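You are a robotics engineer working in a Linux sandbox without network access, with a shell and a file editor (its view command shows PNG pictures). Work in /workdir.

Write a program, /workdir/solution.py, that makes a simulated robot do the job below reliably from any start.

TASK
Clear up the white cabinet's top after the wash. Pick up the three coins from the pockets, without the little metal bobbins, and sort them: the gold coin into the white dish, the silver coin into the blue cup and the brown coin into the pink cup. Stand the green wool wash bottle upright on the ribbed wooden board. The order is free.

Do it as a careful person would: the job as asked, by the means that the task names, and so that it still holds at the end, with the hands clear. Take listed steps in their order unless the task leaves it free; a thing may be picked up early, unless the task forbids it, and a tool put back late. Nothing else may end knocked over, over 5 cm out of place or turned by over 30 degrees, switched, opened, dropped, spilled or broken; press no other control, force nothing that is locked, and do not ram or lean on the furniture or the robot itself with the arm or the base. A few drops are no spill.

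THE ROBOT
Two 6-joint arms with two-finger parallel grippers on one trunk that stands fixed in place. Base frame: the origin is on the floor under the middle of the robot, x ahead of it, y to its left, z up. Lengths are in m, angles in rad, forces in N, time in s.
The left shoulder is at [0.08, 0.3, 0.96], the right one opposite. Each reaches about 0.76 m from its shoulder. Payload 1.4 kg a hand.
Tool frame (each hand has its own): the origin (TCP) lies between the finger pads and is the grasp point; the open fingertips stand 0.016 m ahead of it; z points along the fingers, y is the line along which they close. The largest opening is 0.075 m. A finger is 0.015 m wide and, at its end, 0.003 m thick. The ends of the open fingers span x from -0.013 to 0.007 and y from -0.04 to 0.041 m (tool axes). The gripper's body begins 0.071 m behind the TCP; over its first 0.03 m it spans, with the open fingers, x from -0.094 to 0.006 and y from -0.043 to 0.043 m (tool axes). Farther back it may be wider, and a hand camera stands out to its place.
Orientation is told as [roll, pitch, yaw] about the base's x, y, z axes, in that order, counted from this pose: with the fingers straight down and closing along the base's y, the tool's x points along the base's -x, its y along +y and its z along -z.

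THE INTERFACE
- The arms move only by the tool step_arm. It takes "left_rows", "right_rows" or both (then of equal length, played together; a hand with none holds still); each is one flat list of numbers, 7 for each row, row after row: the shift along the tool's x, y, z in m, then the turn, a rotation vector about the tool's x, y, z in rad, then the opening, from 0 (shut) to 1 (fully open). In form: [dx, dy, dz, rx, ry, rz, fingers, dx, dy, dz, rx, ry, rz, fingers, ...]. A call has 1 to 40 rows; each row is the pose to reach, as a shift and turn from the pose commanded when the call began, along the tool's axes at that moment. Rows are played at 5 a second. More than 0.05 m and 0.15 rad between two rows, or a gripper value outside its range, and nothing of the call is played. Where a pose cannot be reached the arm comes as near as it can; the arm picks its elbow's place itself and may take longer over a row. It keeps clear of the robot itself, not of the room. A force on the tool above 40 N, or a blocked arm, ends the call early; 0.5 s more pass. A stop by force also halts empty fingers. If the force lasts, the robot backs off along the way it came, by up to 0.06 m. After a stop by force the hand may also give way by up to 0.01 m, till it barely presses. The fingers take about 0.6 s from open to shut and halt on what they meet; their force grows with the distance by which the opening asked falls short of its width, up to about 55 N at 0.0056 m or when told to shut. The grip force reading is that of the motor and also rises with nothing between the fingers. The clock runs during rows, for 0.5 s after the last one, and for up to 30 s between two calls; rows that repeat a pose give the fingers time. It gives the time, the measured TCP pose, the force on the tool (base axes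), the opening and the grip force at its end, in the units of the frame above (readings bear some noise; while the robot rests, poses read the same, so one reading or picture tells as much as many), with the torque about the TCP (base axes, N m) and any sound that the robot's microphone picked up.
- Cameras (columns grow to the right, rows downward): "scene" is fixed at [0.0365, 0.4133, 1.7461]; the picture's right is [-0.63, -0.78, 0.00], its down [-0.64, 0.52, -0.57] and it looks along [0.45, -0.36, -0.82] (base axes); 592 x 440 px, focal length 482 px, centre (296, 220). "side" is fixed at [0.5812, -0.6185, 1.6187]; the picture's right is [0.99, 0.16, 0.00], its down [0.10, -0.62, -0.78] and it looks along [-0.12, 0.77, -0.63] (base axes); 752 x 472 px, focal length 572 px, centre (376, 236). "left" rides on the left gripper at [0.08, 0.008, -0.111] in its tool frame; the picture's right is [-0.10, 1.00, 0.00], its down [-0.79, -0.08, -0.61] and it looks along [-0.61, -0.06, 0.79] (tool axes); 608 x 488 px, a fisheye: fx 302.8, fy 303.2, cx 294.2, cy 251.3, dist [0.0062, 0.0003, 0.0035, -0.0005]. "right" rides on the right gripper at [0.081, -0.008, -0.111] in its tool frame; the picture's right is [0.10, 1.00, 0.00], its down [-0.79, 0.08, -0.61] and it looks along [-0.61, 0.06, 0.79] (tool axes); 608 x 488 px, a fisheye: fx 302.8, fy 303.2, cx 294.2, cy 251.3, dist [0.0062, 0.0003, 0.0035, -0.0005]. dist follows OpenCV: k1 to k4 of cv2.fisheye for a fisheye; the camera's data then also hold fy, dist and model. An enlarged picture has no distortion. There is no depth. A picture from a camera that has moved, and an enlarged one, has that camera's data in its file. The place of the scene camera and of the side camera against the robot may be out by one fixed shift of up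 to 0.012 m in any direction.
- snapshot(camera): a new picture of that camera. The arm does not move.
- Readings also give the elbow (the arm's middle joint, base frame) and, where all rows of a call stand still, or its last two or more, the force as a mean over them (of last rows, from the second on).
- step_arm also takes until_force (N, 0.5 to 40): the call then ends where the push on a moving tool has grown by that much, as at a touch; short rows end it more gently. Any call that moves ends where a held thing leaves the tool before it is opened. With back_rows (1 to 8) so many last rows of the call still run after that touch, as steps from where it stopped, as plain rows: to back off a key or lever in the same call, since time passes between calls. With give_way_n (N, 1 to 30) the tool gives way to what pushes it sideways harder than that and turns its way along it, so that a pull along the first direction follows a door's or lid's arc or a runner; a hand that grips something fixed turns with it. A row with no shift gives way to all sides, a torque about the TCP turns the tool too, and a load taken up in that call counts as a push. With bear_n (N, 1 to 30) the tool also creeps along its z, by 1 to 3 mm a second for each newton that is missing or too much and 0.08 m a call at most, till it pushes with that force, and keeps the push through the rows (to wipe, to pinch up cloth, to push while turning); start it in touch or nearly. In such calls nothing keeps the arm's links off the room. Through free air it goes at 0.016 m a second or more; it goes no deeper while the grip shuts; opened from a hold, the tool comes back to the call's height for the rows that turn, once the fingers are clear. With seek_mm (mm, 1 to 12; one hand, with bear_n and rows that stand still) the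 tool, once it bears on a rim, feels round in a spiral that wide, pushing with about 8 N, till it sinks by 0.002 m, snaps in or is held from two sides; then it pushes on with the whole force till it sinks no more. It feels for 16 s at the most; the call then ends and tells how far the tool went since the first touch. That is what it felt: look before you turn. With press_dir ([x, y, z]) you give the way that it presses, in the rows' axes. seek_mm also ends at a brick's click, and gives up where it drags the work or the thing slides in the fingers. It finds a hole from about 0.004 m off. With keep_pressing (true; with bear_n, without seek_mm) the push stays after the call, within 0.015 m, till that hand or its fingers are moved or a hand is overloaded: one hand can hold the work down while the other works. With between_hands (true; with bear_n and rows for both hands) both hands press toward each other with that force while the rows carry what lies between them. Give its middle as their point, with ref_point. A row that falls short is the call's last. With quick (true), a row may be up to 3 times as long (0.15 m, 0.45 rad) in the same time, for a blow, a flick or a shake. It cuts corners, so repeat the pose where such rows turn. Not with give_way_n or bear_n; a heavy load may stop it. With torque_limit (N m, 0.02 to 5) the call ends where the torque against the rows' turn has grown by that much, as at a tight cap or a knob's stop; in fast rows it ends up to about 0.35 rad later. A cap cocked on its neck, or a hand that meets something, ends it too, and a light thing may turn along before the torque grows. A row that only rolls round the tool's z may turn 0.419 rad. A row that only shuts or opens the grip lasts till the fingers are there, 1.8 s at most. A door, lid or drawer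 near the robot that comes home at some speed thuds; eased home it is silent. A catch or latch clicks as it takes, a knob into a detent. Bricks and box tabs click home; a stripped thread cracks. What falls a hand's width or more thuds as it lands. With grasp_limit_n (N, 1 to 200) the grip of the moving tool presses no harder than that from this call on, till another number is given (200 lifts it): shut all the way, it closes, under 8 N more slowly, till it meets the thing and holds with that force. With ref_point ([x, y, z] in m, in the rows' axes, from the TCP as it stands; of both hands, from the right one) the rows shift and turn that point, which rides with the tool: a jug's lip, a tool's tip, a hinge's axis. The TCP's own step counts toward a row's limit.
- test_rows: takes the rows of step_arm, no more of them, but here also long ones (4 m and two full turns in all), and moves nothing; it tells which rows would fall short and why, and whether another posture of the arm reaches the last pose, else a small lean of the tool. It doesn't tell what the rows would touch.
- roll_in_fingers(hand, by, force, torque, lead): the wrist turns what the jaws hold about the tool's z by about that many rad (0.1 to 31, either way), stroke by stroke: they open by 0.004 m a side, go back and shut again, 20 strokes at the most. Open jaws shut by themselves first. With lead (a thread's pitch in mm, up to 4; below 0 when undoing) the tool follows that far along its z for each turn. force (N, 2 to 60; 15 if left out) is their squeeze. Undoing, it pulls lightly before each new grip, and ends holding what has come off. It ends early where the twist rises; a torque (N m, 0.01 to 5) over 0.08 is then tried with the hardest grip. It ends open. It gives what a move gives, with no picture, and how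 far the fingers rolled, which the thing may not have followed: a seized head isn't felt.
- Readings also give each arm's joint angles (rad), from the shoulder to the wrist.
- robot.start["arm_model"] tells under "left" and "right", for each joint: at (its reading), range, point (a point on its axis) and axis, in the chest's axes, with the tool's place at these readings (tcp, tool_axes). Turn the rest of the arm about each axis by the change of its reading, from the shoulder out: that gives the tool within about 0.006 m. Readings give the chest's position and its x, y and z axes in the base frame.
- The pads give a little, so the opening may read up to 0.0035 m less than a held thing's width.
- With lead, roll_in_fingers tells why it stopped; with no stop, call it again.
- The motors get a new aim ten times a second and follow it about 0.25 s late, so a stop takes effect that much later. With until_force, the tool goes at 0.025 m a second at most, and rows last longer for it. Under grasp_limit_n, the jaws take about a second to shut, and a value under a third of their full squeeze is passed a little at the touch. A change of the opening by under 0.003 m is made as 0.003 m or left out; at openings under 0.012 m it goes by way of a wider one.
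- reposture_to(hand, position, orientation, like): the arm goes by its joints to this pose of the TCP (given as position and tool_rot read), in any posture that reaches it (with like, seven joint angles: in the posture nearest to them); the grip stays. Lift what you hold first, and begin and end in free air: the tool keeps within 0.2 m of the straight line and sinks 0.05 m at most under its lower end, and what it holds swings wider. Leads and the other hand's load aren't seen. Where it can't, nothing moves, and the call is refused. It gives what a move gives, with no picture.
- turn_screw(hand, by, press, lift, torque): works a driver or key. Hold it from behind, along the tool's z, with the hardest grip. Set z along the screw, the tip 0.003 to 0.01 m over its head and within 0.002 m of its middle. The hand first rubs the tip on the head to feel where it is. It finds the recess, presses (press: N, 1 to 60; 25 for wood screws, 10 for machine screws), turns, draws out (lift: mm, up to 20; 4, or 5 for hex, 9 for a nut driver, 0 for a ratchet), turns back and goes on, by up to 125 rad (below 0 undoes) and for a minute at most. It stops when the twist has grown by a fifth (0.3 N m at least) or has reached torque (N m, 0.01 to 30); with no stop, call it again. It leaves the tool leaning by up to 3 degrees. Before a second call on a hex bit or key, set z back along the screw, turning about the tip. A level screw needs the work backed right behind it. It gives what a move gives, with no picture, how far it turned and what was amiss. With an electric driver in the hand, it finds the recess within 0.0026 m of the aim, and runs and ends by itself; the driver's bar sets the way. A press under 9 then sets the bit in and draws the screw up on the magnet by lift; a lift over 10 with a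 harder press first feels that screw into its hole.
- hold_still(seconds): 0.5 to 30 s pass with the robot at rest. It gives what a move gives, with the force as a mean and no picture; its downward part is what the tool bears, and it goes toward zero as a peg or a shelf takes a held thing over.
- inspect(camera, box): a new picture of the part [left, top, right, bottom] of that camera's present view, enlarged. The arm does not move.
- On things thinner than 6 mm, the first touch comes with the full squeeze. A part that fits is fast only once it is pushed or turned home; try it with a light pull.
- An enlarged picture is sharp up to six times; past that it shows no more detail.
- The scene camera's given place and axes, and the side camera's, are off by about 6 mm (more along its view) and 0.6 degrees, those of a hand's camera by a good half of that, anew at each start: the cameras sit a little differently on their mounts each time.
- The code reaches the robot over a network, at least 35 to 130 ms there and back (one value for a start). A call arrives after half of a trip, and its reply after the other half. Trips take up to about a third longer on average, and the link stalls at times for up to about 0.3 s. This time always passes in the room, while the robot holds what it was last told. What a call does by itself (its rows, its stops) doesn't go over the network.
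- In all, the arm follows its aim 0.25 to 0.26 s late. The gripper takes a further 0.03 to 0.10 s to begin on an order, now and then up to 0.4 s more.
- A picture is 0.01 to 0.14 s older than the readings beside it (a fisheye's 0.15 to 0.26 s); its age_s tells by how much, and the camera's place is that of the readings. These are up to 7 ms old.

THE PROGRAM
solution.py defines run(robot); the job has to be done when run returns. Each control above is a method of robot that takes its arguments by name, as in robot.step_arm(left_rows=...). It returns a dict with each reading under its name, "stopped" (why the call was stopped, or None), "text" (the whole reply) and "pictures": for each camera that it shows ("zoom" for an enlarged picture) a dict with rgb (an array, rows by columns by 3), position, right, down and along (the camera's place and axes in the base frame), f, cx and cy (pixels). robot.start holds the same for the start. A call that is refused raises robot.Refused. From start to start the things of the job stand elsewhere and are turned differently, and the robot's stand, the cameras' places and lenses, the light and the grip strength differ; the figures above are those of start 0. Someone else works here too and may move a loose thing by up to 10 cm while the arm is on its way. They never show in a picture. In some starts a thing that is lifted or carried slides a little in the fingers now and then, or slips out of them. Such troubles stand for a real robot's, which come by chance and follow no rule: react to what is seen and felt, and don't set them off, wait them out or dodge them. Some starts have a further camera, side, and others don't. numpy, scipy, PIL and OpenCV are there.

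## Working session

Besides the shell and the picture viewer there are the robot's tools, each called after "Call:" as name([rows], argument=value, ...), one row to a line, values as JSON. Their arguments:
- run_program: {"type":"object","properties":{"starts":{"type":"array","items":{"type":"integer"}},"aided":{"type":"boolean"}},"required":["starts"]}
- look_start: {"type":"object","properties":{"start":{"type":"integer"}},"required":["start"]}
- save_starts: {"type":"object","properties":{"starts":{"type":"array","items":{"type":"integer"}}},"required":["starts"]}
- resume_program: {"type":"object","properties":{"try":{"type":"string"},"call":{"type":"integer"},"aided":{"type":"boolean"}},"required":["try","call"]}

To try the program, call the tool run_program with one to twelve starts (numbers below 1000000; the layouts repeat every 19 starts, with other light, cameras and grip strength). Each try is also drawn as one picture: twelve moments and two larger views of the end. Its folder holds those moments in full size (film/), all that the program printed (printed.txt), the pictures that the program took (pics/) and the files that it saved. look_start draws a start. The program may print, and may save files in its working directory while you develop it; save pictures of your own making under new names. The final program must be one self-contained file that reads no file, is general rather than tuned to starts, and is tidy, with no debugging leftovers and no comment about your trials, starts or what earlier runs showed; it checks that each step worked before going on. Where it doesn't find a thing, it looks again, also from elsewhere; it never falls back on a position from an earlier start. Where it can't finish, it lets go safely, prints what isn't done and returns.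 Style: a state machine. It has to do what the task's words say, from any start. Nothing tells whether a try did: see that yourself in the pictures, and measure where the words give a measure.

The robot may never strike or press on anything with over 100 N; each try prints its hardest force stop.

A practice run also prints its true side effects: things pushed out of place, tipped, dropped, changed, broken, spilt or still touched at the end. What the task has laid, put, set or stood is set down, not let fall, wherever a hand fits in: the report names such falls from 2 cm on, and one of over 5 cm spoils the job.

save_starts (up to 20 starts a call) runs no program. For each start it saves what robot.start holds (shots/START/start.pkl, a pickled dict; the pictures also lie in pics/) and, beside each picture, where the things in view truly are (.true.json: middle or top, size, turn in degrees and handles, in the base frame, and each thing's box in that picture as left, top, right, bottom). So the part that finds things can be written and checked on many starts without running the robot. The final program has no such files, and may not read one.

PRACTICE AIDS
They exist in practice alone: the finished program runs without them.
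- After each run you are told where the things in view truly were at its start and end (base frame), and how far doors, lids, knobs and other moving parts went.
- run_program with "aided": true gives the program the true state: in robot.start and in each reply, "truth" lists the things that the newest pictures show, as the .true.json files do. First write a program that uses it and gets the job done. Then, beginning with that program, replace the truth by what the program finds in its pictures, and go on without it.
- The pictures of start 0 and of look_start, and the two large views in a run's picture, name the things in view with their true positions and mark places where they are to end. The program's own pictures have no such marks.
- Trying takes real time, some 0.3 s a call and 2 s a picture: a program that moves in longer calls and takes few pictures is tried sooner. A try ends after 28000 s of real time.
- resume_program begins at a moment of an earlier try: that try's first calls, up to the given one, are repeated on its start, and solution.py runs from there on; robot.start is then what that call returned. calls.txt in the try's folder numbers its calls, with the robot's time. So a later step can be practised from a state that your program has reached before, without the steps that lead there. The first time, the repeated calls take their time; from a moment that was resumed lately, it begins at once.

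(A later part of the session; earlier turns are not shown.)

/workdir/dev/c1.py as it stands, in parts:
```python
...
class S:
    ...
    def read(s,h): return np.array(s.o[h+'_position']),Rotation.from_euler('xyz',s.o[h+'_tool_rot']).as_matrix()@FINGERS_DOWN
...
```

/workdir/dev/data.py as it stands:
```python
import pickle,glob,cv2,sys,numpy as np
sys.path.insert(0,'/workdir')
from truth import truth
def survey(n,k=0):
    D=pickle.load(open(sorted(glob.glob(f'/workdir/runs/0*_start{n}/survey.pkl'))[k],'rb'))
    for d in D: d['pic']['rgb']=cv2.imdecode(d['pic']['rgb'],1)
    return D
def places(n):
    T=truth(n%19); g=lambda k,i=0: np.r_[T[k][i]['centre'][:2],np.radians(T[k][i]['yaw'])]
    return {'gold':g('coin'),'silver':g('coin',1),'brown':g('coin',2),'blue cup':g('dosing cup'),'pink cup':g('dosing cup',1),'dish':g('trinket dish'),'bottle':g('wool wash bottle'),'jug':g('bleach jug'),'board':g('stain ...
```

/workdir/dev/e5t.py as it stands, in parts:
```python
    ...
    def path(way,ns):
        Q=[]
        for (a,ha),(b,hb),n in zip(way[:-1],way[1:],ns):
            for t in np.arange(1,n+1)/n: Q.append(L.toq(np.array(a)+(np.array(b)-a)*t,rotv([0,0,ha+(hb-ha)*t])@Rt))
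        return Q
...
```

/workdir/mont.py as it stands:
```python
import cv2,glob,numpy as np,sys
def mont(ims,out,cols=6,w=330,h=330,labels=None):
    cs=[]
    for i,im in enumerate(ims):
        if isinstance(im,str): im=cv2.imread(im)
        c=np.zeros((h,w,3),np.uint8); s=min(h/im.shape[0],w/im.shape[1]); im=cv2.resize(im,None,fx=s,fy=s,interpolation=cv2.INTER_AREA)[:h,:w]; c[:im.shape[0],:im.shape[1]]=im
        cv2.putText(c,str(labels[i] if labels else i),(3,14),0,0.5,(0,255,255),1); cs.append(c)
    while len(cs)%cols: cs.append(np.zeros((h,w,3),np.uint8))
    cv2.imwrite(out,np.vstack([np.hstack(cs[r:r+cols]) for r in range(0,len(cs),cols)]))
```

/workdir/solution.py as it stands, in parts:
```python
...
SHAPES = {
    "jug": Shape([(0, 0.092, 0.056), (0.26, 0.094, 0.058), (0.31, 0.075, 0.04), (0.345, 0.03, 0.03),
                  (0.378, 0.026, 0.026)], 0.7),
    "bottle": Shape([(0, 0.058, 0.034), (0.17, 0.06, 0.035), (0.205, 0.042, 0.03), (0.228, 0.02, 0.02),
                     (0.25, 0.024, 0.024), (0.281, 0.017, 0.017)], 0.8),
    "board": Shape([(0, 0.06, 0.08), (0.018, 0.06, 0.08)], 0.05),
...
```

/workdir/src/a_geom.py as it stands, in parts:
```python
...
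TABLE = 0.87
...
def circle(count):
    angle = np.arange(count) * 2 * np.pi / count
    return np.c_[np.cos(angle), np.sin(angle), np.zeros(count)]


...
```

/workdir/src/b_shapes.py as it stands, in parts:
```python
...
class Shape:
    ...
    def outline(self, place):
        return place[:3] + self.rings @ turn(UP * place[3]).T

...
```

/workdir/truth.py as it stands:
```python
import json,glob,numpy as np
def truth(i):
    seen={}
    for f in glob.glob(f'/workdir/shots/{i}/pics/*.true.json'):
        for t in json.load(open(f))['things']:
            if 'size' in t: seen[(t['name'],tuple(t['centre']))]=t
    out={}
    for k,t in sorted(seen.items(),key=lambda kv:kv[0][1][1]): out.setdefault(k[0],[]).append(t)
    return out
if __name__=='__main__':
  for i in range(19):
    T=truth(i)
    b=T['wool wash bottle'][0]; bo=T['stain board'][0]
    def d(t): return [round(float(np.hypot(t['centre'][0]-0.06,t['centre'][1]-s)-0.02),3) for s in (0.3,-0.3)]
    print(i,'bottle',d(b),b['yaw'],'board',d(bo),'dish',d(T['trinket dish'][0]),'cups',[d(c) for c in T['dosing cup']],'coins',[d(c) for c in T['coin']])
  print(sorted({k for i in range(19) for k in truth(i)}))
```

```bash
cd /workdir; cat dev/lib.py dev/g4.py dev/h3.py dev/c3.py
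```

```text
import sys,time,glob,types; sys.path.insert(0,'/workdir/dev'); sys.path.insert(0,'/workdir')
for f in sorted(glob.glob('/workdir/src/[a-z]_*.py')): exec(compile(open(f).read(),f,'exec'))
from data import *
from mont import mont
np.set_printoptions(suppress=True,precision=2,linewidth=220)
HOME=lambda s:{'position':[0.305,0.3*s,0.886],'tool_rot':[0,0,0]}
def rig(n,want):
    D=survey(n); M={'scene':Mount(),'side':Mount()}
    for h,s in(('left',1),('right',-1)):
        d=[x for x in D if x['cam']==h and x['tag']=='A'][0]
        A=M[h]=Arm(types.SimpleNamespace(start=dict(d['read'],pictures={h:d['pic']})),h)
        A.home=(np.array([0.305,0.3*s,0.886]),FINGERS_DOWN); A.home_angles=inverse(A.base,*A.home)
    V=[]
    for d in D:
        if d['tag']+d['cam'] in want: v=View(d['pic'],M[d['cam']]); v.tag=d['tag']+d['cam']; V.append(v)
    return V,M
def calibrated(n,want=['Aleft','Bleft','Aright','Bright','Ascene','Aside'],kind='t'):
    V,M=rig(n,want); err,cs,P=pickle.load(open(f'/tmp/cal_{kind}.pkl','rb'))[n]
    for k,m in M.items(): m.error=err[k]
    for h in cs: M[h].camera_shift=cs[h]
    for v in V: v.align()
    return V,M,P
def overlay(v,name,p,k=3,col=(0,0,255),im=None):
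    R=v.pixels(SHAPES[name].outline(p))
    if im is None: im=cv2.resize(v.picture['rgb'][...,::-1],None,fx=k,fy=k,interpolation=cv2.INTER_CUBIC)
    for slab in zip(R,R[1:]): cv2.polylines(im,[cv2.convexHull((((np.vstack(slab)+0.5)*k-0.5)).round().astype(np.int32))],True,col,1)
    lo=np.maximum(R.min((0,1))*k-30,0).astype(int); hi=(R.max((0,1))*k+30).astype(int)
    return im,im[lo[1]:hi[1],lo[0]:hi[0]]
exec(open('dev/lib.py').read())
G=level_grid(TOP_LOW-0.06,TOP_HIGH+0.06,0.002,TABLE); ims=[]
def peaks(m,k,size):
    ok=(m==ndimage.maximum_filter(m,size)); i=np.argsort(-m[ok])[:k]; return G[ok][i],m[ok][i]
for n in range(57,76):
    V,M,P=calibrated(n,['Aleft','Bleft','Aright','Bright','Ascene'],'n'); T=places(n); t=time.time()
    Dm=[dish_map(v,G) for v in V]; t1=time.time(); Sm=[speck_map(v,G) for v in V]; t2=time.time()
    near=lambda p,r=0.012:length(G[...,:2]-p[:2])<r
    p,s=peaks(sum(Dm),2,41); p2,s2=peaks(sum(d for d,v in zip(Dm,V) if v.tag!='Ascene'),2,41)
    o=f"{n} dish {((p[0,:2]-T['dish'][:2])*1000).round()} {s} hands {((p2[0,:2]-T['dish'][:2])*1000).round()} {s2} each {np.array([d[near(T['dish'])].max() for d in Dm])}"
    S=sum(Sm)*(G[...,0]<0.92)*np.all([SHAPES[k].distance(p,G+UP*0.007)>0.012 for k,p in P.items()],0); p,s=peaks(S,6,15)
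    o+=' coins '+' '.join('%.2f%s'%(v,''.join(k[0] for k in('gold','silver','brown') if length(q[:2]-T[k][:2])<0.015) or '(%.2f,%.2f)'%tuple(q[:2])) for q,v in zip(p,s))
    print(n,o[o.index('coins'):],'  scene',np.array([Sm[2][near(T[k])].max() for k in('gold','silver','brown')]))
    if n in(58,64,71,74): ims+=[cv2.cvtColor(np.clip(x*255,0,255).astype(np.uint8),8) for x in(sum(Dm)/1.5,S/2.5)]
print([v.tag for v in V],t1-t,t2-t1); mont(ims,'m0.png',8,240,400)

np.set_printoptions(suppress=True,precision=3,linewidth=200)
def run(robot):
    A=Arm(robot,'left'); A.opening=0
    def show(tag):
        b=[t for t in A.reply['truth'] if t['name']=='wool wash bottle']
        print(tag,A.reply['t'],A.pose,A.joints(A.pose),A.gap,A.reply['left_force'],A.reply['stopped'],[(t['centre'],t['yaw'],t.get('tilt')) for t in b])
    show('start'); A.settle(); show('settled')
    p=A.pose; goal=np.r_[0.44,0.345,p[2]+0.018,0.1,0,p[5]]
    via=np.r_[0.52,0.17,p[2],-0.2,0,p[5]]
    up=UP*0.09
    path=[p,shifted(p,up),shifted(via,up),shifted(goal,UP*0.04),goal]
    poses=[p]
    for a,b in zip(path,path[1:]): poses+=list(np.linspace(a,b,int(length(b[:3]-a[:3])/0.035)+2)[1:])
    poses=np.array(poses+[goal]); loads=np.r_[[9.0]*(len(poses)-1),0]
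    send=A.send; A.send=lambda rows:(print(len(rows)),send(rows,until_force=40))
    try: A.follow(poses,loads)
    except Trouble as e: print(e)
    show('end'); print(A.reply['text'][:300])
import pickle
_log=open('log.txt','w')
def log(*a): print(*a,file=_log,flush=True)
np.set_printoptions(suppress=True,precision=3,linewidth=200)
def run(robot):
    T={}
    names={'bleach jug':'jug','wool wash bottle':'bottle','stain board':'board','trinket dish':'dish'}
    cups=sorted([t for t in robot.start['truth'] if t['name']=='dosing cup'],key=lambda t:t['centre'][1])
    coins=sorted([t['centre'] for t in robot.start['truth'] if t['name']=='coin'],key=lambda t:t[1])
    for t in robot.start['truth']:
        n=names.get(t['name']) or ({0:'blue cup',1:'pink cup'}[cups.index(t)] if t in cups else None)
        if n: T[n]=np.r_[t['centre'][:2],TABLE,np.radians(t['yaw'])]
    arms=[Arm(robot,'left'),Arm(robot,'right')]; data=[]; pics=[]
    for A in arms:
        A.move(shifted(A.pose,UP*0.09)); A.settle(); A.move(np.array([0.24,0.33*A.side,1.05,0,0,0.4]))
    rng=np.random.default_rng(1); SP=np.array([.1,.1,.1,.4,.3,.3])
    for A,B,coin in((*arms,coins[2]),(*arms[::-1],coins[0])):
        oc,orad=B.balls(B.pose,OPEN)
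        def room(P):
            c,r=A.balls(P,0.03); d=c[...,2]-TABLE-0.005
            for n,p in T.items(): d=np.minimum(d,SHAPES[n].distance(p,c))
            o=(length(c[:,::3,None]-oc[::2])-r[::3,None]-orad[::2]).min((1,2))
            return np.minimum.reduce([(d-r).min(-1),A.slack(P)+0.03,o-0.02,P[:,0]-0.19])
        def go(p):
            s=A.pose; r=route(s,p,lambda P:(room(P)>0.04)|(pose_distance(P,s)<0.03)|(pose_distance(P,p)<0.03),SP)
            if r is None: log('no route'); return False
            A.move(*r); return True
        c=np.array(coin)+[0,0,0.001]; hd=np.arctan2(c[1]-A.base[1],c[0]-0.06)
        tilt=next(t for t in np.arange(0.25,1,0.05) if A.slack(np.r_[c+UP*0.05,hd,0,t])>0.15); R=axes_of(np.r_[c,hd,0,tilt])
        A.opening=0.045
        go(np.r_[c-R[:,2]*0.075,hd,0,tilt])
        for back in(0.055,0.03,0.008):
            A.move(np.r_[c-R[:,2]*back,hd,0,tilt],step=0.008)
            w=View(robot.snapshot(camera=A.name)['pictures'][A.name],A); z=enlarged(robot,A.name,w,np.array([c,A.pose[:3]+R[:,2]*0.016]),62)
            m,s=measure_coin(z,c); log(A.name,'coin',(m-coin)*1000,round(s,2),'tool',(m-A.pose[:3])@axes_of(A.pose)*1000)
            pics.append(dict(cam=A.name,tag='H',coin=coin,guess=c,pic=dict(z.picture,rgb=cv2.imencode('.png',z.picture['rgb'])[1]),read={k:v for k,v in A.reply.items() if k not in('pictures','truth')}))
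            c=m
        A.set_fingers(0,grasp_limit_n=25); log('gap',A.gap)
        if not 0.02<A.gap<0.026: A.set_fingers(0.045); A.move(shifted(A.pose,UP*0.06)); go(np.array([0.24,0.33*A.side,1.05,0,0,0.4])); continue
        p0=A.pose
        def rec():
            near=min([t for t in A.reply['truth'] if t['name']=='coin'],key=lambda t:length(t['centre']-A.pose[:3]))
            data.append((A.name,inverse(A.base,*A.reading()),near,A.drag.copy())); log(A.name,A.joints(A.pose),((near['centre']-A.pose[:3])*1000).round(),near['yaw'],near['tilt'],A.gap)
        rec(); A.move(shifted(A.pose,UP*0.06)); rec()
        P=rng.uniform([0.26,-0.35,0.93,-1.3,-0.8,0.1],[0.8,0.35,1.25,1.3,0.8,1.9],(12000,6)); P=P[room(P)>0.06]
        Q=A.joints(P); sel=[0]
        for k in range(29): sel.append(np.argmax(length((Q[:,None]-Q[sel])*[1,1,.7,1,1,0.7]).min(1)))
        todo=list(P[sel])
        while todo:
            p=todo.pop(int(np.argmin([pose_distance(t,A.pose) for t in todo])))
            try:
                if go(p): rec()
            except Trouble as e: log(e); A.settle()
        go(shifted(p0,UP*0.06)); A.move(p0); A.set_fingers(0.04); A.move(shifted(p0,UP*0.06))
        go(np.array([0.24,0.33*A.side,1.05,0,0,0.4]))
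    pickle.dump(data,open('tour.pkl','wb')); pickle.dump(pics,open('survey.pkl','wb'))
```

```bash
cd /workdir; cat dev/data.py; cat mont.py; ls runs; ls runs/015* | head -30; cat dev/g1.py; cat dev/h2.py; ls /tmp/*.pkl
```

```text
import pickle,glob,cv2,sys,numpy as np
sys.path.insert(0,'/workdir')
from truth import truth
def survey(n,k=0):
    D=pickle.load(open(sorted(glob.glob(f'/workdir/runs/0*_start{n}/survey.pkl'))[k],'rb'))
    for d in D: d['pic']['rgb']=cv2.imdecode(d['pic']['rgb'],1)
    return D
def places(n):
    T=truth(n%19); g=lambda k,i=0: np.r_[T[k][i]['centre'][:2],np.radians(T[k][i]['yaw'])]
    return {'gold':g('coin'),'silver':g('coin',1),'brown':g('coin',2),'blue cup':g('dosing cup'),'pink cup':g('dosing cup',1),'dish':g('trinket dish'),'bottle':g('wool wash bottle'),'jug':g('bleach jug'),'board':g('stain board')}
import cv2,glob,numpy as np,sys
def mont(ims,out,cols=6,w=330,h=330,labels=None):
    cs=[]
    for i,im in enumerate(ims):
        if isinstance(im,str): im=cv2.imread(im)
        c=np.zeros((h,w,3),np.uint8); s=min(h/im.shape[0],w/im.shape[1]); im=cv2.resize(im,None,fx=s,fy=s,interpolation=cv2.INTER_AREA)[:h,:w]; c[:im.shape[0],:im.shape[1]]=im
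        cv2.putText(c,str(labels[i] if labels else i),(3,14),0,0.5,(0,255,255),1); cs.append(c)
    while len(cs)%cols: cs.append(np.zeros((h,w,3),np.uint8))
    cv2.imwrite(out,np.vstack([np.hstack(cs[r:r+cols]) for r in range(0,len(cs),cols)]))
002_start0
003_start0
004_start0
005_start0
006_start0
007_start0
008_start0
009_start0
010_start0
011_start0
012_start0
014_start38
014_start39
014_start40
015_start57
015_start58
015_start59
015_start60
015_start61
015_start62
015_start63
015_start64
015_start65
015_start66
016_start67
016_start68
016_start69
016_start70
016_start71
016_start72
016_start73
016_start74
016_start75
017_start58
017_start69
018_start69
019_start69
020_start69
021_start69
022_start58
022_start69
023_start0
runs/015_start57:
calls.txt
film
film.png
log.txt
pics
printed.txt
solution.py
survey.pkl

runs/015_start58:
calls.txt
film
film.png
log.txt
pics
printed.txt
solution.py
survey.pkl

runs/015_start59:
calls.txt
film
film.png
log.txt
pics
printed.txt
solution.py
survey.pkl

exec(open('dev/lib.py').read())
want={'n':['Aleft','Bleft','Aright','Bright','Ascene'],'s':['Aleft','Bleft','Aright','Bright','Ascene','Aside']}[sys.argv[1]]
out={}
for n in range(57,76):
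    V,M=rig(n,want); T=places(n); t=time.time()
    for h in('left','right'): M[h].locate_camera([v for v in V if v.mount is M[h]])
    top=Top(); top.calibrate(V); t=time.time()-t
    out[n]=({k:m.error.copy() for k,m in M.items()},{h:M[h].camera_shift for h in('left','right')},top.places)
    est={h:M[h].error.copy() for h in('left','right')}
    print(n,'%.1fs'%t,' '.join('%s %s%s'%(k[:4],((p[:2]-T[k][:2])*1000).round().astype(int),'' if SHAPES[k].round else ' %d'%((np.degrees(p[3]-T[k][2])+90)%180-90)) for k,p in top.places.items()),'L',(est['left']*1000).round().astype(int),'R',(est['right']*1000).round().astype(int))
pickle.dump(out,open(f'/tmp/cal_{sys.argv[1]}.pkl','wb'))
import pickle
_log=open('log.txt','w')
def log(*a): print(*a,file=_log,flush=True)
np.set_printoptions(suppress=True,precision=3,linewidth=200)
def run(robot):
    T={}
    names={'bleach jug':'jug','wool wash bottle':'bottle','stain board':'board','trinket dish':'dish'}
    cups=sorted([t for t in robot.start['truth'] if t['name']=='dosing cup'],key=lambda t:t['centre'][1])
    coins=sorted([t['centre'] for t in robot.start['truth'] if t['name']=='coin'],key=lambda t:t[1])
    for t in robot.start['truth']:
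        n=names.get(t['name']) or ({0:'blue cup',1:'pink cup'}[cups.index(t)] if t in cups else None)
        if n: T[n]=np.r_[t['centre'][:2],TABLE,np.radians(t['yaw'])]
    arms=[Arm(robot,'left'),Arm(robot,'right')]; data=[]; pics=[]
    for A in arms:
        A.move(shifted(A.pose,UP*0.09)); A.settle(); A.move(np.array([0.24,0.33*A.side,1.05,0,0,0.4]))
    rng=np.random.default_rng(1); SP=np.array([.1,.1,.1,.4,.3,.3])
    for A,B,coin in((*arms,coins[2]),):
        oc,orad=B.balls(B.pose,OPEN)
        def room(P):
            c,r=A.balls(P,0.03); d=c[...,2]-TABLE-0.005
            for n,p in T.items(): d=np.minimum(d,SHAPES[n].distance(p,c))
            o=(length(c[:,::3,None]-oc[::2])-r[::3,None]-orad[::2]).min((1,2))
            return np.minimum.reduce([(d-r).min(-1),A.slack(P)+0.03,o-0.02,P[:,0]-0.19])
        def go(p):
            s=A.pose; r=route(s,p,lambda P:(room(P)>0.04)|(pose_distance(P,s)<0.03)|(pose_distance(P,p)<0.03),SP)
            if r is None: log('no route'); return False
            A.move(*r); return True
        c=np.array(coin)+[0,0,0.001]; hd=np.arctan2(c[1]-A.base[1],c[0]-0.06)
        tilt=next(t for t in np.arange(0.25,1,0.05) if A.slack(np.r_[c+UP*0.05,hd,0,t])>0.15); R=axes_of(np.r_[c,hd,0,tilt])
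        A.opening=0.045
        go(np.r_[c-R[:,2]*0.075,hd,0,tilt])
        for back in(0.055,0.03,0.008):
            A.move(np.r_[c-R[:,2]*back,hd,0,tilt],step=0.008)
            w=View(robot.snapshot(camera=A.name)['pictures'][A.name],A); z=enlarged(robot,A.name,w,np.array([c,A.pose[:3]+R[:,2]*0.016]),62)
            m,s=measure_coin(z,c); log(A.name,'coin',(m-coin)*1000,round(s,2),'tool',(m-A.pose[:3])@axes_of(A.pose)*1000)
            pics.append(dict(cam=A.name,tag='H',coin=coin,guess=c,pic=dict(z.picture,rgb=cv2.imencode('.png',z.picture['rgb'])[1]),read={k:v for k,v in A.reply.items() if k not in('pictures','truth')}))
            c=m
        A.set_fingers(0,grasp_limit_n=25); log('gap',A.gap)
        if not 0.02<A.gap<0.026: A.set_fingers(0.045); A.move(shifted(A.pose,UP*0.06)); go(np.array([0.24,0.33*A.side,1.05,0,0,0.4])); continue
        import time
        p0=A.pose; base=A.base; h=-0.62; out=np.array([np.cos(h),np.sin(h),0]); rec=[]
        def coin(r,p): return np.array(min([t for t in r['truth'] if t['name']=='coin'],key=lambda t:length(t['centre']-p))['centre'])
        def show(tag,r):
            p=A.pose[:3]; c=coin(r,p); q=inverse(A.base,*A.reading()); rec.append((tag,r.get('t'),q,c))
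            log(tag,r.get('t'),q,'radial %.0f up %.0f'%((c-p)@out*1000,(c-p)[2]*1000))
        R=np.arange(0.55,0.76,0.0001); PP=np.array([np.r_[base+out*(r+0.02)+UP*0.152,h,0,1.85] for r in R]); B=A.joints(PP)[:,2]-ELBOW_OFFSET
        P=lambda b:PP[np.argmin(abs(B-b))]
        A.move(shifted(p0,UP*0.06),step=0.01); A.move(np.r_[P(1.4)[:5],1.0],P(1.4)); A.reply=robot.hold_still(seconds=2); show('there',A.reply)
        def sweep(a,b,n):
            A.bias[:]=0; A.follow(np.array([P(x) for x in np.linspace(a,b,n+1)[1:]]))
        last=1.4
        for b in(1.2,1.0,0.9,0.8,0.7,0.6,0.5,0.4,0.3,0.2,0.1):
            try: sweep(last,b,5)
            except Trouble as e: log(e)
            show('move %.2f'%b,A.reply); last=b
            A.reply=robot.hold_still(seconds=1.5); show('    still',A.reply)
        for b,n in((1.0,6),(0.5,3),(1.4,6),(0.7,4),(1.4,16),(0.4,20),(1.4,20)):
            try: sweep(last,b,n)
            except Trouble as e: log(e)
            show('jump %.2f in %d'%(b,n),A.reply); last=b
            for k in range(8):
                time.sleep(0.15); show('      ',robot.test_rows(left_rows=[0]*7))
            A.reply=robot.hold_still(seconds=1.5); show('    still',A.reply)
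        pickle.dump(rec,open('sweep.pkl','wb'))
/tmp/cal_n.pkl
/tmp/cal_s.pkl
/tmp/cal_t.pkl
/tmp/err69.pkl
/tmp/fing.pkl
/tmp/ob69.pkl
```

View /workdir/start0/pics/000_scene.png

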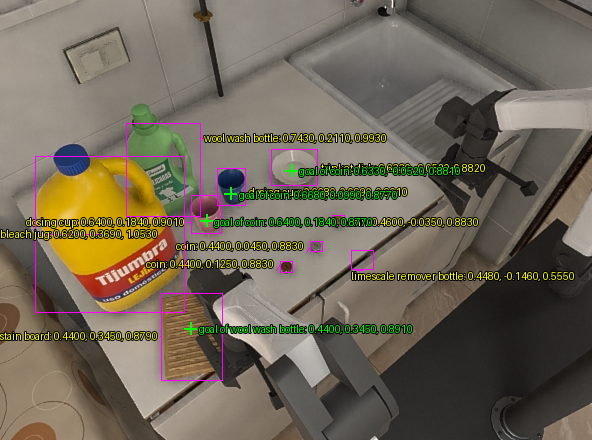

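View /workdir/start0/pics/000_side.png

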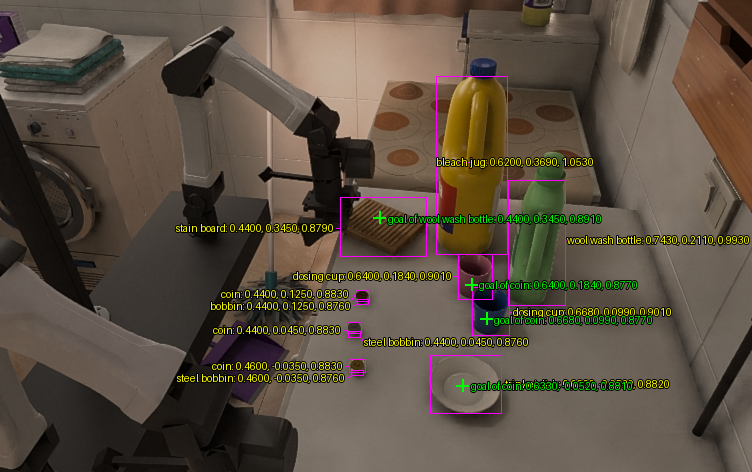

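```bash
cd /workdir; cat > /tmp/l.py <<'E'
exec(open('dev/lib.py').read())
for n in range(19):
    T=places(n); print(n,' '.join('%s(%.3f,%.3f%s)'%(k[:3],p[0],p[1],',%d'%np.degrees(p[2]) if k in('bottle','jug','board') else '') for k,p in T.items()))
E
python3 /tmp/l.py; python3 - <<'E'
import sys; sys.path.insert(0,'/workdir')
from truth import truth
T=truth(0)
for k,v in T.items(): print(k,[(x['centre'],x['size']) for x in v])
E
cat runs/023_start0/printed.txt; tail -5 runs/023_start0/calls.txt | cut -c1-600
```

```text
0 gol(0.460,-0.035) sil(0.440,0.045) bro(0.440,0.125) blu(0.668,0.099) pin(0.640,0.184) dis(0.633,-0.052) bot(0.743,0.211,85) jug(0.620,0.369,-90) boa(0.440,0.345,-117)
1 gol(0.460,-0.115) sil(0.440,-0.035) bro(0.440,0.045) blu(0.512,0.019) pin(0.454,0.103) dis(0.504,-0.230) bot(0.805,0.112,-175) jug(0.620,0.369,-90) boa(0.455,0.299,-173)
2 gol(0.523,-0.100) sil(0.503,-0.020) bro(0.503,0.060) blu(0.703,-0.003) pin(0.603,0.110) dis(0.626,-0.121) bot(0.760,0.239,140) jug(0.720,0.469,-90) boa(0.588,0.243,-103)
3 gol(0.460,0.019) sil(0.440,0.099) bro(0.440,0.179) blu(0.544,0.154) pin(0.587,0.273) dis(0.574,-0.118) bot(0.771,0.161,-111) jug(0.620,0.469,-90) boa(0.436,0.467,-35)
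4 gol(0.581,-0.150) sil(0.561,-0.070) bro(0.561,0.010) blu(0.727,-0.037) pin(0.702,0.056) dis(0.749,-0.179) bot(0.796,0.196,167) jug(0.620,0.419,-90) boa(0.584,0.203,-118)
5 gol(0.510,-0.049) sil(0.490,0.031) bro(0.490,0.111) blu(0.722,0.049) pin(0.585,0.076) dis(0.635,-0.124) bot(0.741,0.185,116) jug(0.670,0.419,-90) boa(0.530,0.402,-179)
6 gol(0.536,-0.250) sil(0.516,-0.170) bro(0.516,-0.090) blu(0.587,-0.046) pin(0.479,0.001) dis(0.640,-0.297) bot(0.818,-0.157,43) jug(0.570,0.319,-90) boa(0.662,0.092,100)
7 gol(0.460,-0.166) sil(0.440,-0.086) bro(0.440,-0.006) blu(0.595,-0.099) pin(0.510,0.031) dis(0.616,-0.253) bot(0.770,0.004,-72) jug(0.620,0.369,-90) boa(0.441,0.183,112)
8 gol(0.460,-0.079) sil(0.440,0.001) bro(0.440,0.081) blu(0.604,-0.045) pin(0.602,0.207) dis(0.650,-0.216) bot(0.716,0.106,-115) jug(0.620,0.369,-90) boa(0.437,0.289,-5)
9 gol(0.515,-0.150) sil(0.495,-0.070) bro(0.495,0.010) blu(0.585,-0.040) pin(0.646,0.146) dis(0.679,-0.177) bot(0.797,0.167,122) jug(0.570,0.419,-90) boa(0.411,0.169,32)
10 gol(0.561,-0.150) sil(0.541,-0.070) bro(0.541,0.010) blu(0.618,-0.042) pin(0.641,0.060) dis(0.776,-0.088) bot(0.762,0.178,6) jug(0.570,0.419,-90) boa(0.481,0.154,35)
11 gol(0.410,-0.165) sil(0.390,-0.085) bro(0.390,-0.005) blu(0.521,-0.047) pin(0.534,0.083) dis(0.513,-0.219) bot(0.712,-0.036,16) jug(0.570,0.319,-90) boa(0.391,0.233,-71)
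12 gol(0.532,-0.150) sil(0.512,-0.070) bro(0.512,0.010) blu(0.592,-0.142) pin(0.576,0.048) dis(0.761,-0.171) bot(0.718,0.151,-19) jug(0.620,0.419,-90) boa(0.476,0.204,-93)
13 gol(0.545,-0.100) sil(0.525,-0.020) bro(0.525,0.060) blu(0.648,-0.123) pin(0.609,0.106) dis(0.758,-0.084) bot(0.797,0.060,-171) jug(0.670,0.469,-90) boa(0.616,0.250,161)
14 gol(0.410,-0.130) sil(0.390,-0.050) bro(0.390,0.030) blu(0.481,-0.058) pin(0.473,0.027) dis(0.675,-0.075) bot(0.636,0.106,-36) jug(0.570,0.319,-90) boa(0.423,0.246,7)
15 gol(0.460,0.047) sil(0.440,0.127) bro(0.440,0.207) blu(0.655,0.188) pin(0.540,0.257) dis(0.646,-0.011) bot(0.786,0.202,-57) jug(0.620,0.469,-90) boa(0.474,0.439,-10)
16 gol(0.410,-0.083) sil(0.390,-0.003) bro(0.390,0.077) blu(0.463,0.023) pin(0.490,0.127) dis(0.621,-0.133) bot(0.745,0.171,-179) jug(0.570,0.319,-90) boa(0.427,0.273,-4)
17 gol(0.416,-0.200) sil(0.396,-0.120) bro(0.396,-0.040) blu(0.633,0.006) pin(0.489,0.058) dis(0.672,-0.218) bot(0.647,0.105,3) jug(0.620,0.369,-90) boa(0.462,0.270,164)
18 gol(0.460,-0.089) sil(0.440,-0.009) bro(0.440,0.071) blu(0.643,0.040) pin(0.540,0.121) dis(0.562,-0.146) bot(0.736,0.252,95) jug(0.620,0.369,-90) boa(0.446,0.292,-26)
limescale remover bottle [([0.448, -0.146, 0.555], [0.068, 0.068, 0.23])]
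trinket dish [([0.633, -0.052, 0.882], [0.11, 0.11, 0.024])]
coin [([0.46, -0.035, 0.883], [0.024, 0.024, 0.002]), ([0.44, 0.045, 0.883], [0.024, 0.024, 0.002]), ([0.44, 0.125, 0.883], [0.024, 0.024, 0.002])]
steel bobbin [([0.46, -0.035, 0.876], [0.021, 0.02, 0.012]), ([0.44, 0.045, 0.876], [0.021, 0.02, 0.012])]
dosing cup [([0.668, 0.099, 0.901], [0.062, 0.06, 0.062]), ([0.64, 0.184, 0.901], [0.062, 0.06, 0.062])]
bobbin [([0.44, 0.125, 0.876], [0.021, 0.02, 0.012])]
wool wash bottle [([0.743, 0.211, 0.993], [0.119, 0.07, 0.246])]
stain board [([0.44, 0.345, 0.879], [0.12, 0.16, 0.018])]
bleach jug [([0.62, 0.369, 1.053], [0.189, 0.117, 0.362])]
start 40.6 [ 0.754  0.218  1.11   0.235 -0.048  1.666] [-0.223  0.837  1.001 -0.373  0.46  -0.001] 0.0474 [-7.7, 1.2, -0.5] None [([0.743, 0.212, 0.993], 84.0, 0)]
settled 41.4 [ 0.753  0.217  1.111  0.232 -0.047  1.667] [-0.225  0.836  1.    -0.372  0.459  0.   ] 0.0474 [-3.4, 0.6, 0.0] None [([0.743, 0.212, 0.993], 84.0, 0)]
28
end 77.3 [ 0.441  0.347  1.129  0.114 -0.025  1.676] [ 0.134 -0.507  2.491 -0.518 -0.018 -0.027] 0.0474 [0.3, 2.0, 2.1] None [([0.429, 0.352, 1.014], 79.0, 3)]
t: 77.3
left_position: [0.441, 0.3473, 1.1288]
left_tool_rot: [-2.904, -1.463, 3.019]
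left_force: [0.3, 2.0, 2.1]
left_moment: [-0.28, 0.1, -0.05]
left_finger_gap: 0.0474
left_grip_force: 54.5
left_joint angles: [-0.134, -0.506, 0.0, 2.492, -0.52, 1.555, 0.028]
left_elbow: [-0.0471, 0.2861, 1.191]
r
22 39.2 s inspect
23 39.2 s snapshot
24 40.6 s step_arm
25 41.4 s reposture_to
26 77.3 s step_arm
```

```bash
cd /workdir; cat > /tmp/lay.py <<'E'
exec(open('dev/lib.py').read())
ims=[]
for n in range(19):
    T=places(n); im=np.full((400,520,3),255,np.uint8); px=lambda p:(int(260-(p[1]-0.08)*480),int(400-(p[0]-0.03)*470))
    for s in(1,-1):
        cv2.circle(im,px([0.06,0.3*s]),5,(0,0,0),-1)
        for r in(0.46,0.76): cv2.circle(im,px([0.06,0.3*s]),int(r*475),(210,210,210),1)
    col={'jug':(0,200,230),'bottle':(0,180,0),'board':(40,100,160),'blue cup':(255,0,0),'pink cup':(200,0,255),'dish':(120,120,120)}
    for k,p in T.items():
        if k in SHAPES:
            R=SHAPES[k].outline(np.r_[p[:2],TABLE,p[2]]).reshape(-1,3); cv2.fillConvexPoly(im,cv2.convexHull(np.array([px(q) for q in R])),col[k])
            if k=='bottle': cv2.circle(im,px(p[:2]-0.045*np.array([np.cos(p[2]),np.sin(p[2])])),5,(0,0,0),-1)
        else: cv2.circle(im,px(p),6,{'gold':(0,200,255),'silver':(150,150,150),'brown':(20,50,130)}[k],-1)
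    ims.append(im)
mont(ims,'m0.png',5,390,300)
E
python3 /tmp/lay.py
```

```text
(no output)
```

View /workdir/m0.png

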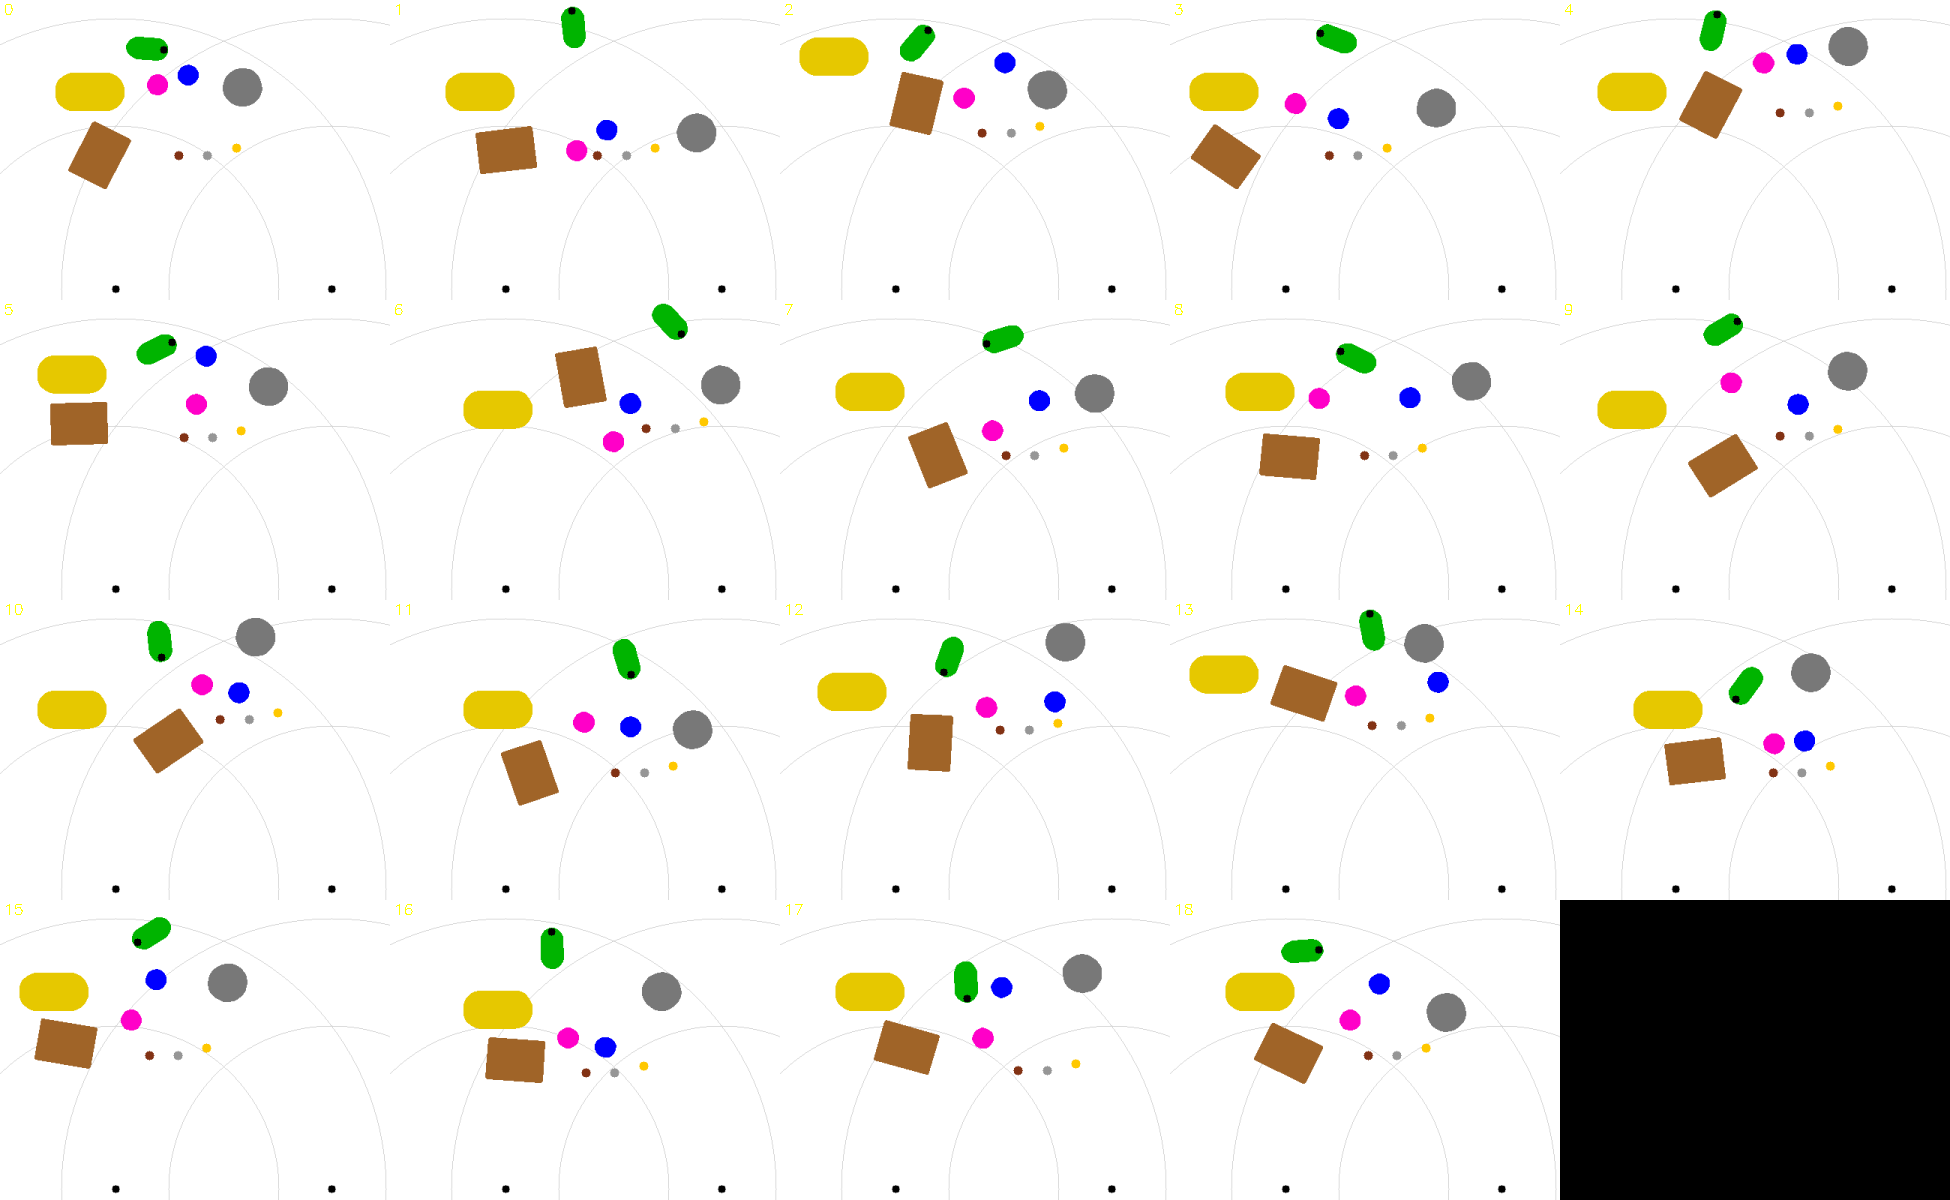

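```bash
cd /workdir; for r in 007 008 009 010 011 012; do echo "== $r"; awk '/^def run/,0' runs/${r}_start0/solution.py | cut -c1-170 | tail -14; cut -c1-190 runs/${r}_start0/printed.txt | head -14; done
```

```text
== 007
        out=[]
        for i in range(6):
            d=np.zeros(6); d[i]=1e-4; out.append((fk(q+d,0.3)[0][2]-fk(q,0.3)[0][2])/1e-4)
        return np.array(out)
    K=np.array([80,80,80,10,10,10.])
    def rep(tag):
        qc=ik(L.p,L.R,0.3); q=L.q(); p,R=L.read()
        log(tag,'t',L.o['t'],'dev mm',((L.p-p)*1000).round(0),'deg',np.degrees(np.linalg.norm(logr(R.T@L.R))).round(1),'dq',((qc-q)*1000).round(0),'W',((qc-q)*K/lever(q))
    for W in (3,5,7,8,9,10,11,12,13):
        qa=ik(L.p,L.R,0.3); qb=q0+W*lever(q0)/K
        L.play([qa+(qb-qa)*a for a in (0.33,0.67,1,1)]); rep(W)
        if L.o['stopped']: break
    L.o=robot.hold_still(seconds=3); rep('hold')
    o=robot.snapshot(camera='side'); log([(t['centre'],t['tilt']) for t in o['truth'] if 'wool' in t['name']])
solution.py:90: RuntimeWarning: divide by zero encountered in divide
  log(tag,'t',L.o['t'],'dev mm',((L.p-p)*1000).round(0),'deg',np.degrees(np.linalg.norm(logr(R.T@L.R))).round(1),'dq',((qc-q)*1000).round(0),'W',((qc-q)*K/lever(q))[1:4].round(1),'moved',((p
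solution.py:90: RuntimeWarning: invalid value encountered in divide
  log(tag,'t',L.o['t'],'dev mm',((L.p-p)*1000).round(0),'deg',np.degrees(np.linalg.norm(logr(R.T@L.R))).round(1),'dq',((qc-q)*1000).round(0),'W',((qc-q)*K/lever(q))[1:4].round(1),'moved',((p
== 008
    def rep(tag):
        qc=ik(L.p,L.R,0.3); q=L.q(); p,R=L.read(); J=jac(q); tau=J@np.r_[L.o['left_force'],L.o['left_moment']]
        log(tag,'t',L.o['t'],'dev mm',((L.p-p)*1000).round(0),'deg',np.degrees(np.linalg.norm(logr(R.T@L.R))).round(1),'dq',((qc-q)*1000).round(0),'W',((qc-q)*K)[1:4]/J[1
    def cmd(d,W):
        q=ik(p0+d,R0,0.3); return q+W*jac(q)[:,2]/K
    z=np.zeros(3); up=np.array([-0.002,0,0.006])
    L.play([cmd(z,2.5),cmd(z,5)]); rep('pre')
    L.play([cmd(z,7.5),cmd(up,10),cmd(up*2,11),cmd(up*3,11),cmd(up*4,11)]); rep('lift')
    L.o=robot.hold_still(seconds=2); rep('hold')
    if L.o['stopped']: return
    L.play([cmd(up*5,11)]); rep('one row')
    L.play([cmd(up*5,11)]*2); rep('two still')
    L.play([cmd(up*5,11)]*3); rep('three still')
    L.play([cmd(up*5,11)]*6); rep('six still')
Traceback (most recent call last):
  File "solution.py", line 97, in run
    L.play([cmd(up*5,11)]); rep('one row')
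    ~~~~~~^^^^^^^^^^^^^^^^
  File "solution.py", line 50, in play
    s.o=s.r.step_arm(**{s.h+'_rows':[float(x) for x in rows]},**kw); s.p,s.R=P[-1],Rs[-1]
        ~~~~~~~~~~~~^^^^^^^^^^^^^^^^^^^^^^^^^^^^^^^^^^^^^^^^^^^^^^^
== 009
    z=np.zeros(3); up=np.array([-0.002,0,0.006])
    def ramp(W0,W1,n,still=0,d0=z,d1=z,**kw):
        L.play([cmd(d0+(d1-d0)*a,W0+(W1-W0)*a) for a in np.r_[np.arange(1,n+1)/n,[1]*still]],**kw); rep((W0,W1,n,still,kw)); return L.o['stopped']
    def back(W):
        if not L.o['stopped']: ramp(W,0,5)
    for W in (5.6,6.2,6.8,7.4):
        ramp(0,W,4,1); back(W)
    ramp(0,5,3); W=5
    while W<9.5:
        if ramp(W,W+0.3,1,1): break
        W+=0.3
    back(W)
    ramp(0,7.4,4,8); back(7.4)
    ramp(0,7.4,30,0); back(7.4)
== 010
    def rep(tag):
        qc=ik(L.p,L.R,0.3); q=L.q(); p,R=L.read(); J=jac(q); tau=J@np.r_[L.o['left_force'],L.o['left_moment']]
        log(tag,'t',L.o['t'],'dev mm',((L.p-p)*1000).round(0),'deg',np.degrees(np.linalg.norm(logr(R.T@L.R))).round(1),'dq',((qc-q)*1000).round(0),'moved',((p-p0)*1000).r
    def cmd(d,W):
        q=ik(p0+d,R0,0.3); return q+W*jac(q)[:,2]/K
    z=np.zeros(3); up=np.array([-0.002,0,0.006])
    L.dR=rotv(np.radians([-0.5,-2.9,3.2])); L.dp=np.array([-4,-1,-4])/1000
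    qc=L.toq(np.array([0.46,0.19,1.204]),tool(-0.1,1.72))+np.array([2,-31,-33,-96,9,13])/1000+BAND*[1,-1,1,1,-1,0]
    L.p,L.R=fk(qc,0.3); rep('start')
    L.play([qc]*3); rep('still')
    p,R=fk(qc,0.3)
    for k in range(1,16):
        if L.o['stopped']: break
        q=ik(p+np.array([0.012,-0.012,0.012])*k,R,0.3); L.play([q,q,q]); rep(k)
== 011
    def path(way,ns):
        Q=[]
        for (a,ha),(b,hb),n in zip(way[:-1],way[1:],ns):
            for t in np.arange(1,n+1)/n: Q.append(L.toq(np.array(a)+(np.array(b)-a)*t,rotv([0,0,ha+(hb-ha)*t])@Rt))
        return Q
    W=8.3
    way=[(pt,0),(pt,0),(pt+[-0.01,-0.005,0.04],-0.1),(pt+[-0.035,-0.015,0.10],-0.25),([0.6,0.14,1.22],-0.3),([0.42,0.15,1.22],-0.4),([0.42,0.15,1.20],-0.4)]
    Q=path(way,[4,3,4,8,10,3]); Ws=[W*min(1,(i+1)/4) for i in range(len(Q))]
    C=loaded(Q,Ws); L.play(C+[C[-1]]); rep('carry'); log('true',L.true()[0],'joint err',((L.q()-Q[-1])*1000).round(0))
    last=way[-1]
    for nxt in [([0.42,0.15,1.22],-0.4),([0.45,0.14,1.22],-0.4),([0.48,0.13,1.22],-0.4),([0.48,0.13,1.22],0.5),([0.55,0.11,1.22],0.5),([0.6,0.1,1.22],0.5),([0.63,0.1,1.22
        if L.o['stopped']: break
        n=int(max(3,np.linalg.norm(np.array(nxt[0])-last[0])/0.012,abs(nxt[1]-last[1])/0.08))
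        Q=path([last,nxt],[n]); C=loaded(Q,[W]*n); L.play(C+[C[-1]]); rep(nxt); log('   true',L.true()[0],'joint err',((L.q()-Q[-1])*1000).round(0)); last=nxt
== 012
def run(robot):
    A=Arm(robot,'right'); A.line(A.true()[0]+[0,0,0.1]); A.sync()
    def jmove(qb,n):
        qa=ik(A.p,A.R,A.y0); A.play([qa+(qb-qa)*(1-np.cos(np.pi*k/n))/2 for k in range(1,n+1)]+[qb])
        j=np.array(A.o['right_joint angles'])[[0,1,3,4,5,6]]-[0,0,0,0,np.pi/2,0]; j[4]*=-1
        p,R=A.read(); log('cmd',qb,'joints',j,'err mm',((p-A.p)*1000).round(1),'r',np.hypot(p[0]-0.06,p[1]+0.3)-0.02,p[2],A.o['t'])
    def stretched(b,el=0.2): return np.array([0.1,np.pi/2-el-b*0.49,b+BEND,-b*0.51-0.181-BEND,0,0])
    jmove(stretched(0.8),30)
    for b in (0.5,0.3,0.2,0.15,0.1,0.06,0.03,0.2,0.6): jmove(stretched(b),5)
    def test(q):
        p,R=fk(np.array(q),A.y0); o=robot.test_rows(right_rows=[float(x) for x in list(A.R.T@(p-A.p))+list(logr(A.R.T@R))+[1]]); log(np.round(q,2),p.round(2),o['text'][:1
    jmove(ik(np.array([0.4,-0.3,1.05]),tool(0,0.6),A.y0),25)
    for p,t,h in [([0.25,-0.3,1.0],0.3,0),([0.2,-0.3,1.0],0.3,0),([0.25,-0.35,1.0],0.6,-0.25),([0.3,-0.3,1.13],1.9,0),([0.36,-0.3,1.13],1.9,0),([0.36,-0.2,1.13],1.7,1.2),
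        test(ik(np.array(p),tool(h,t),A.y0))
```

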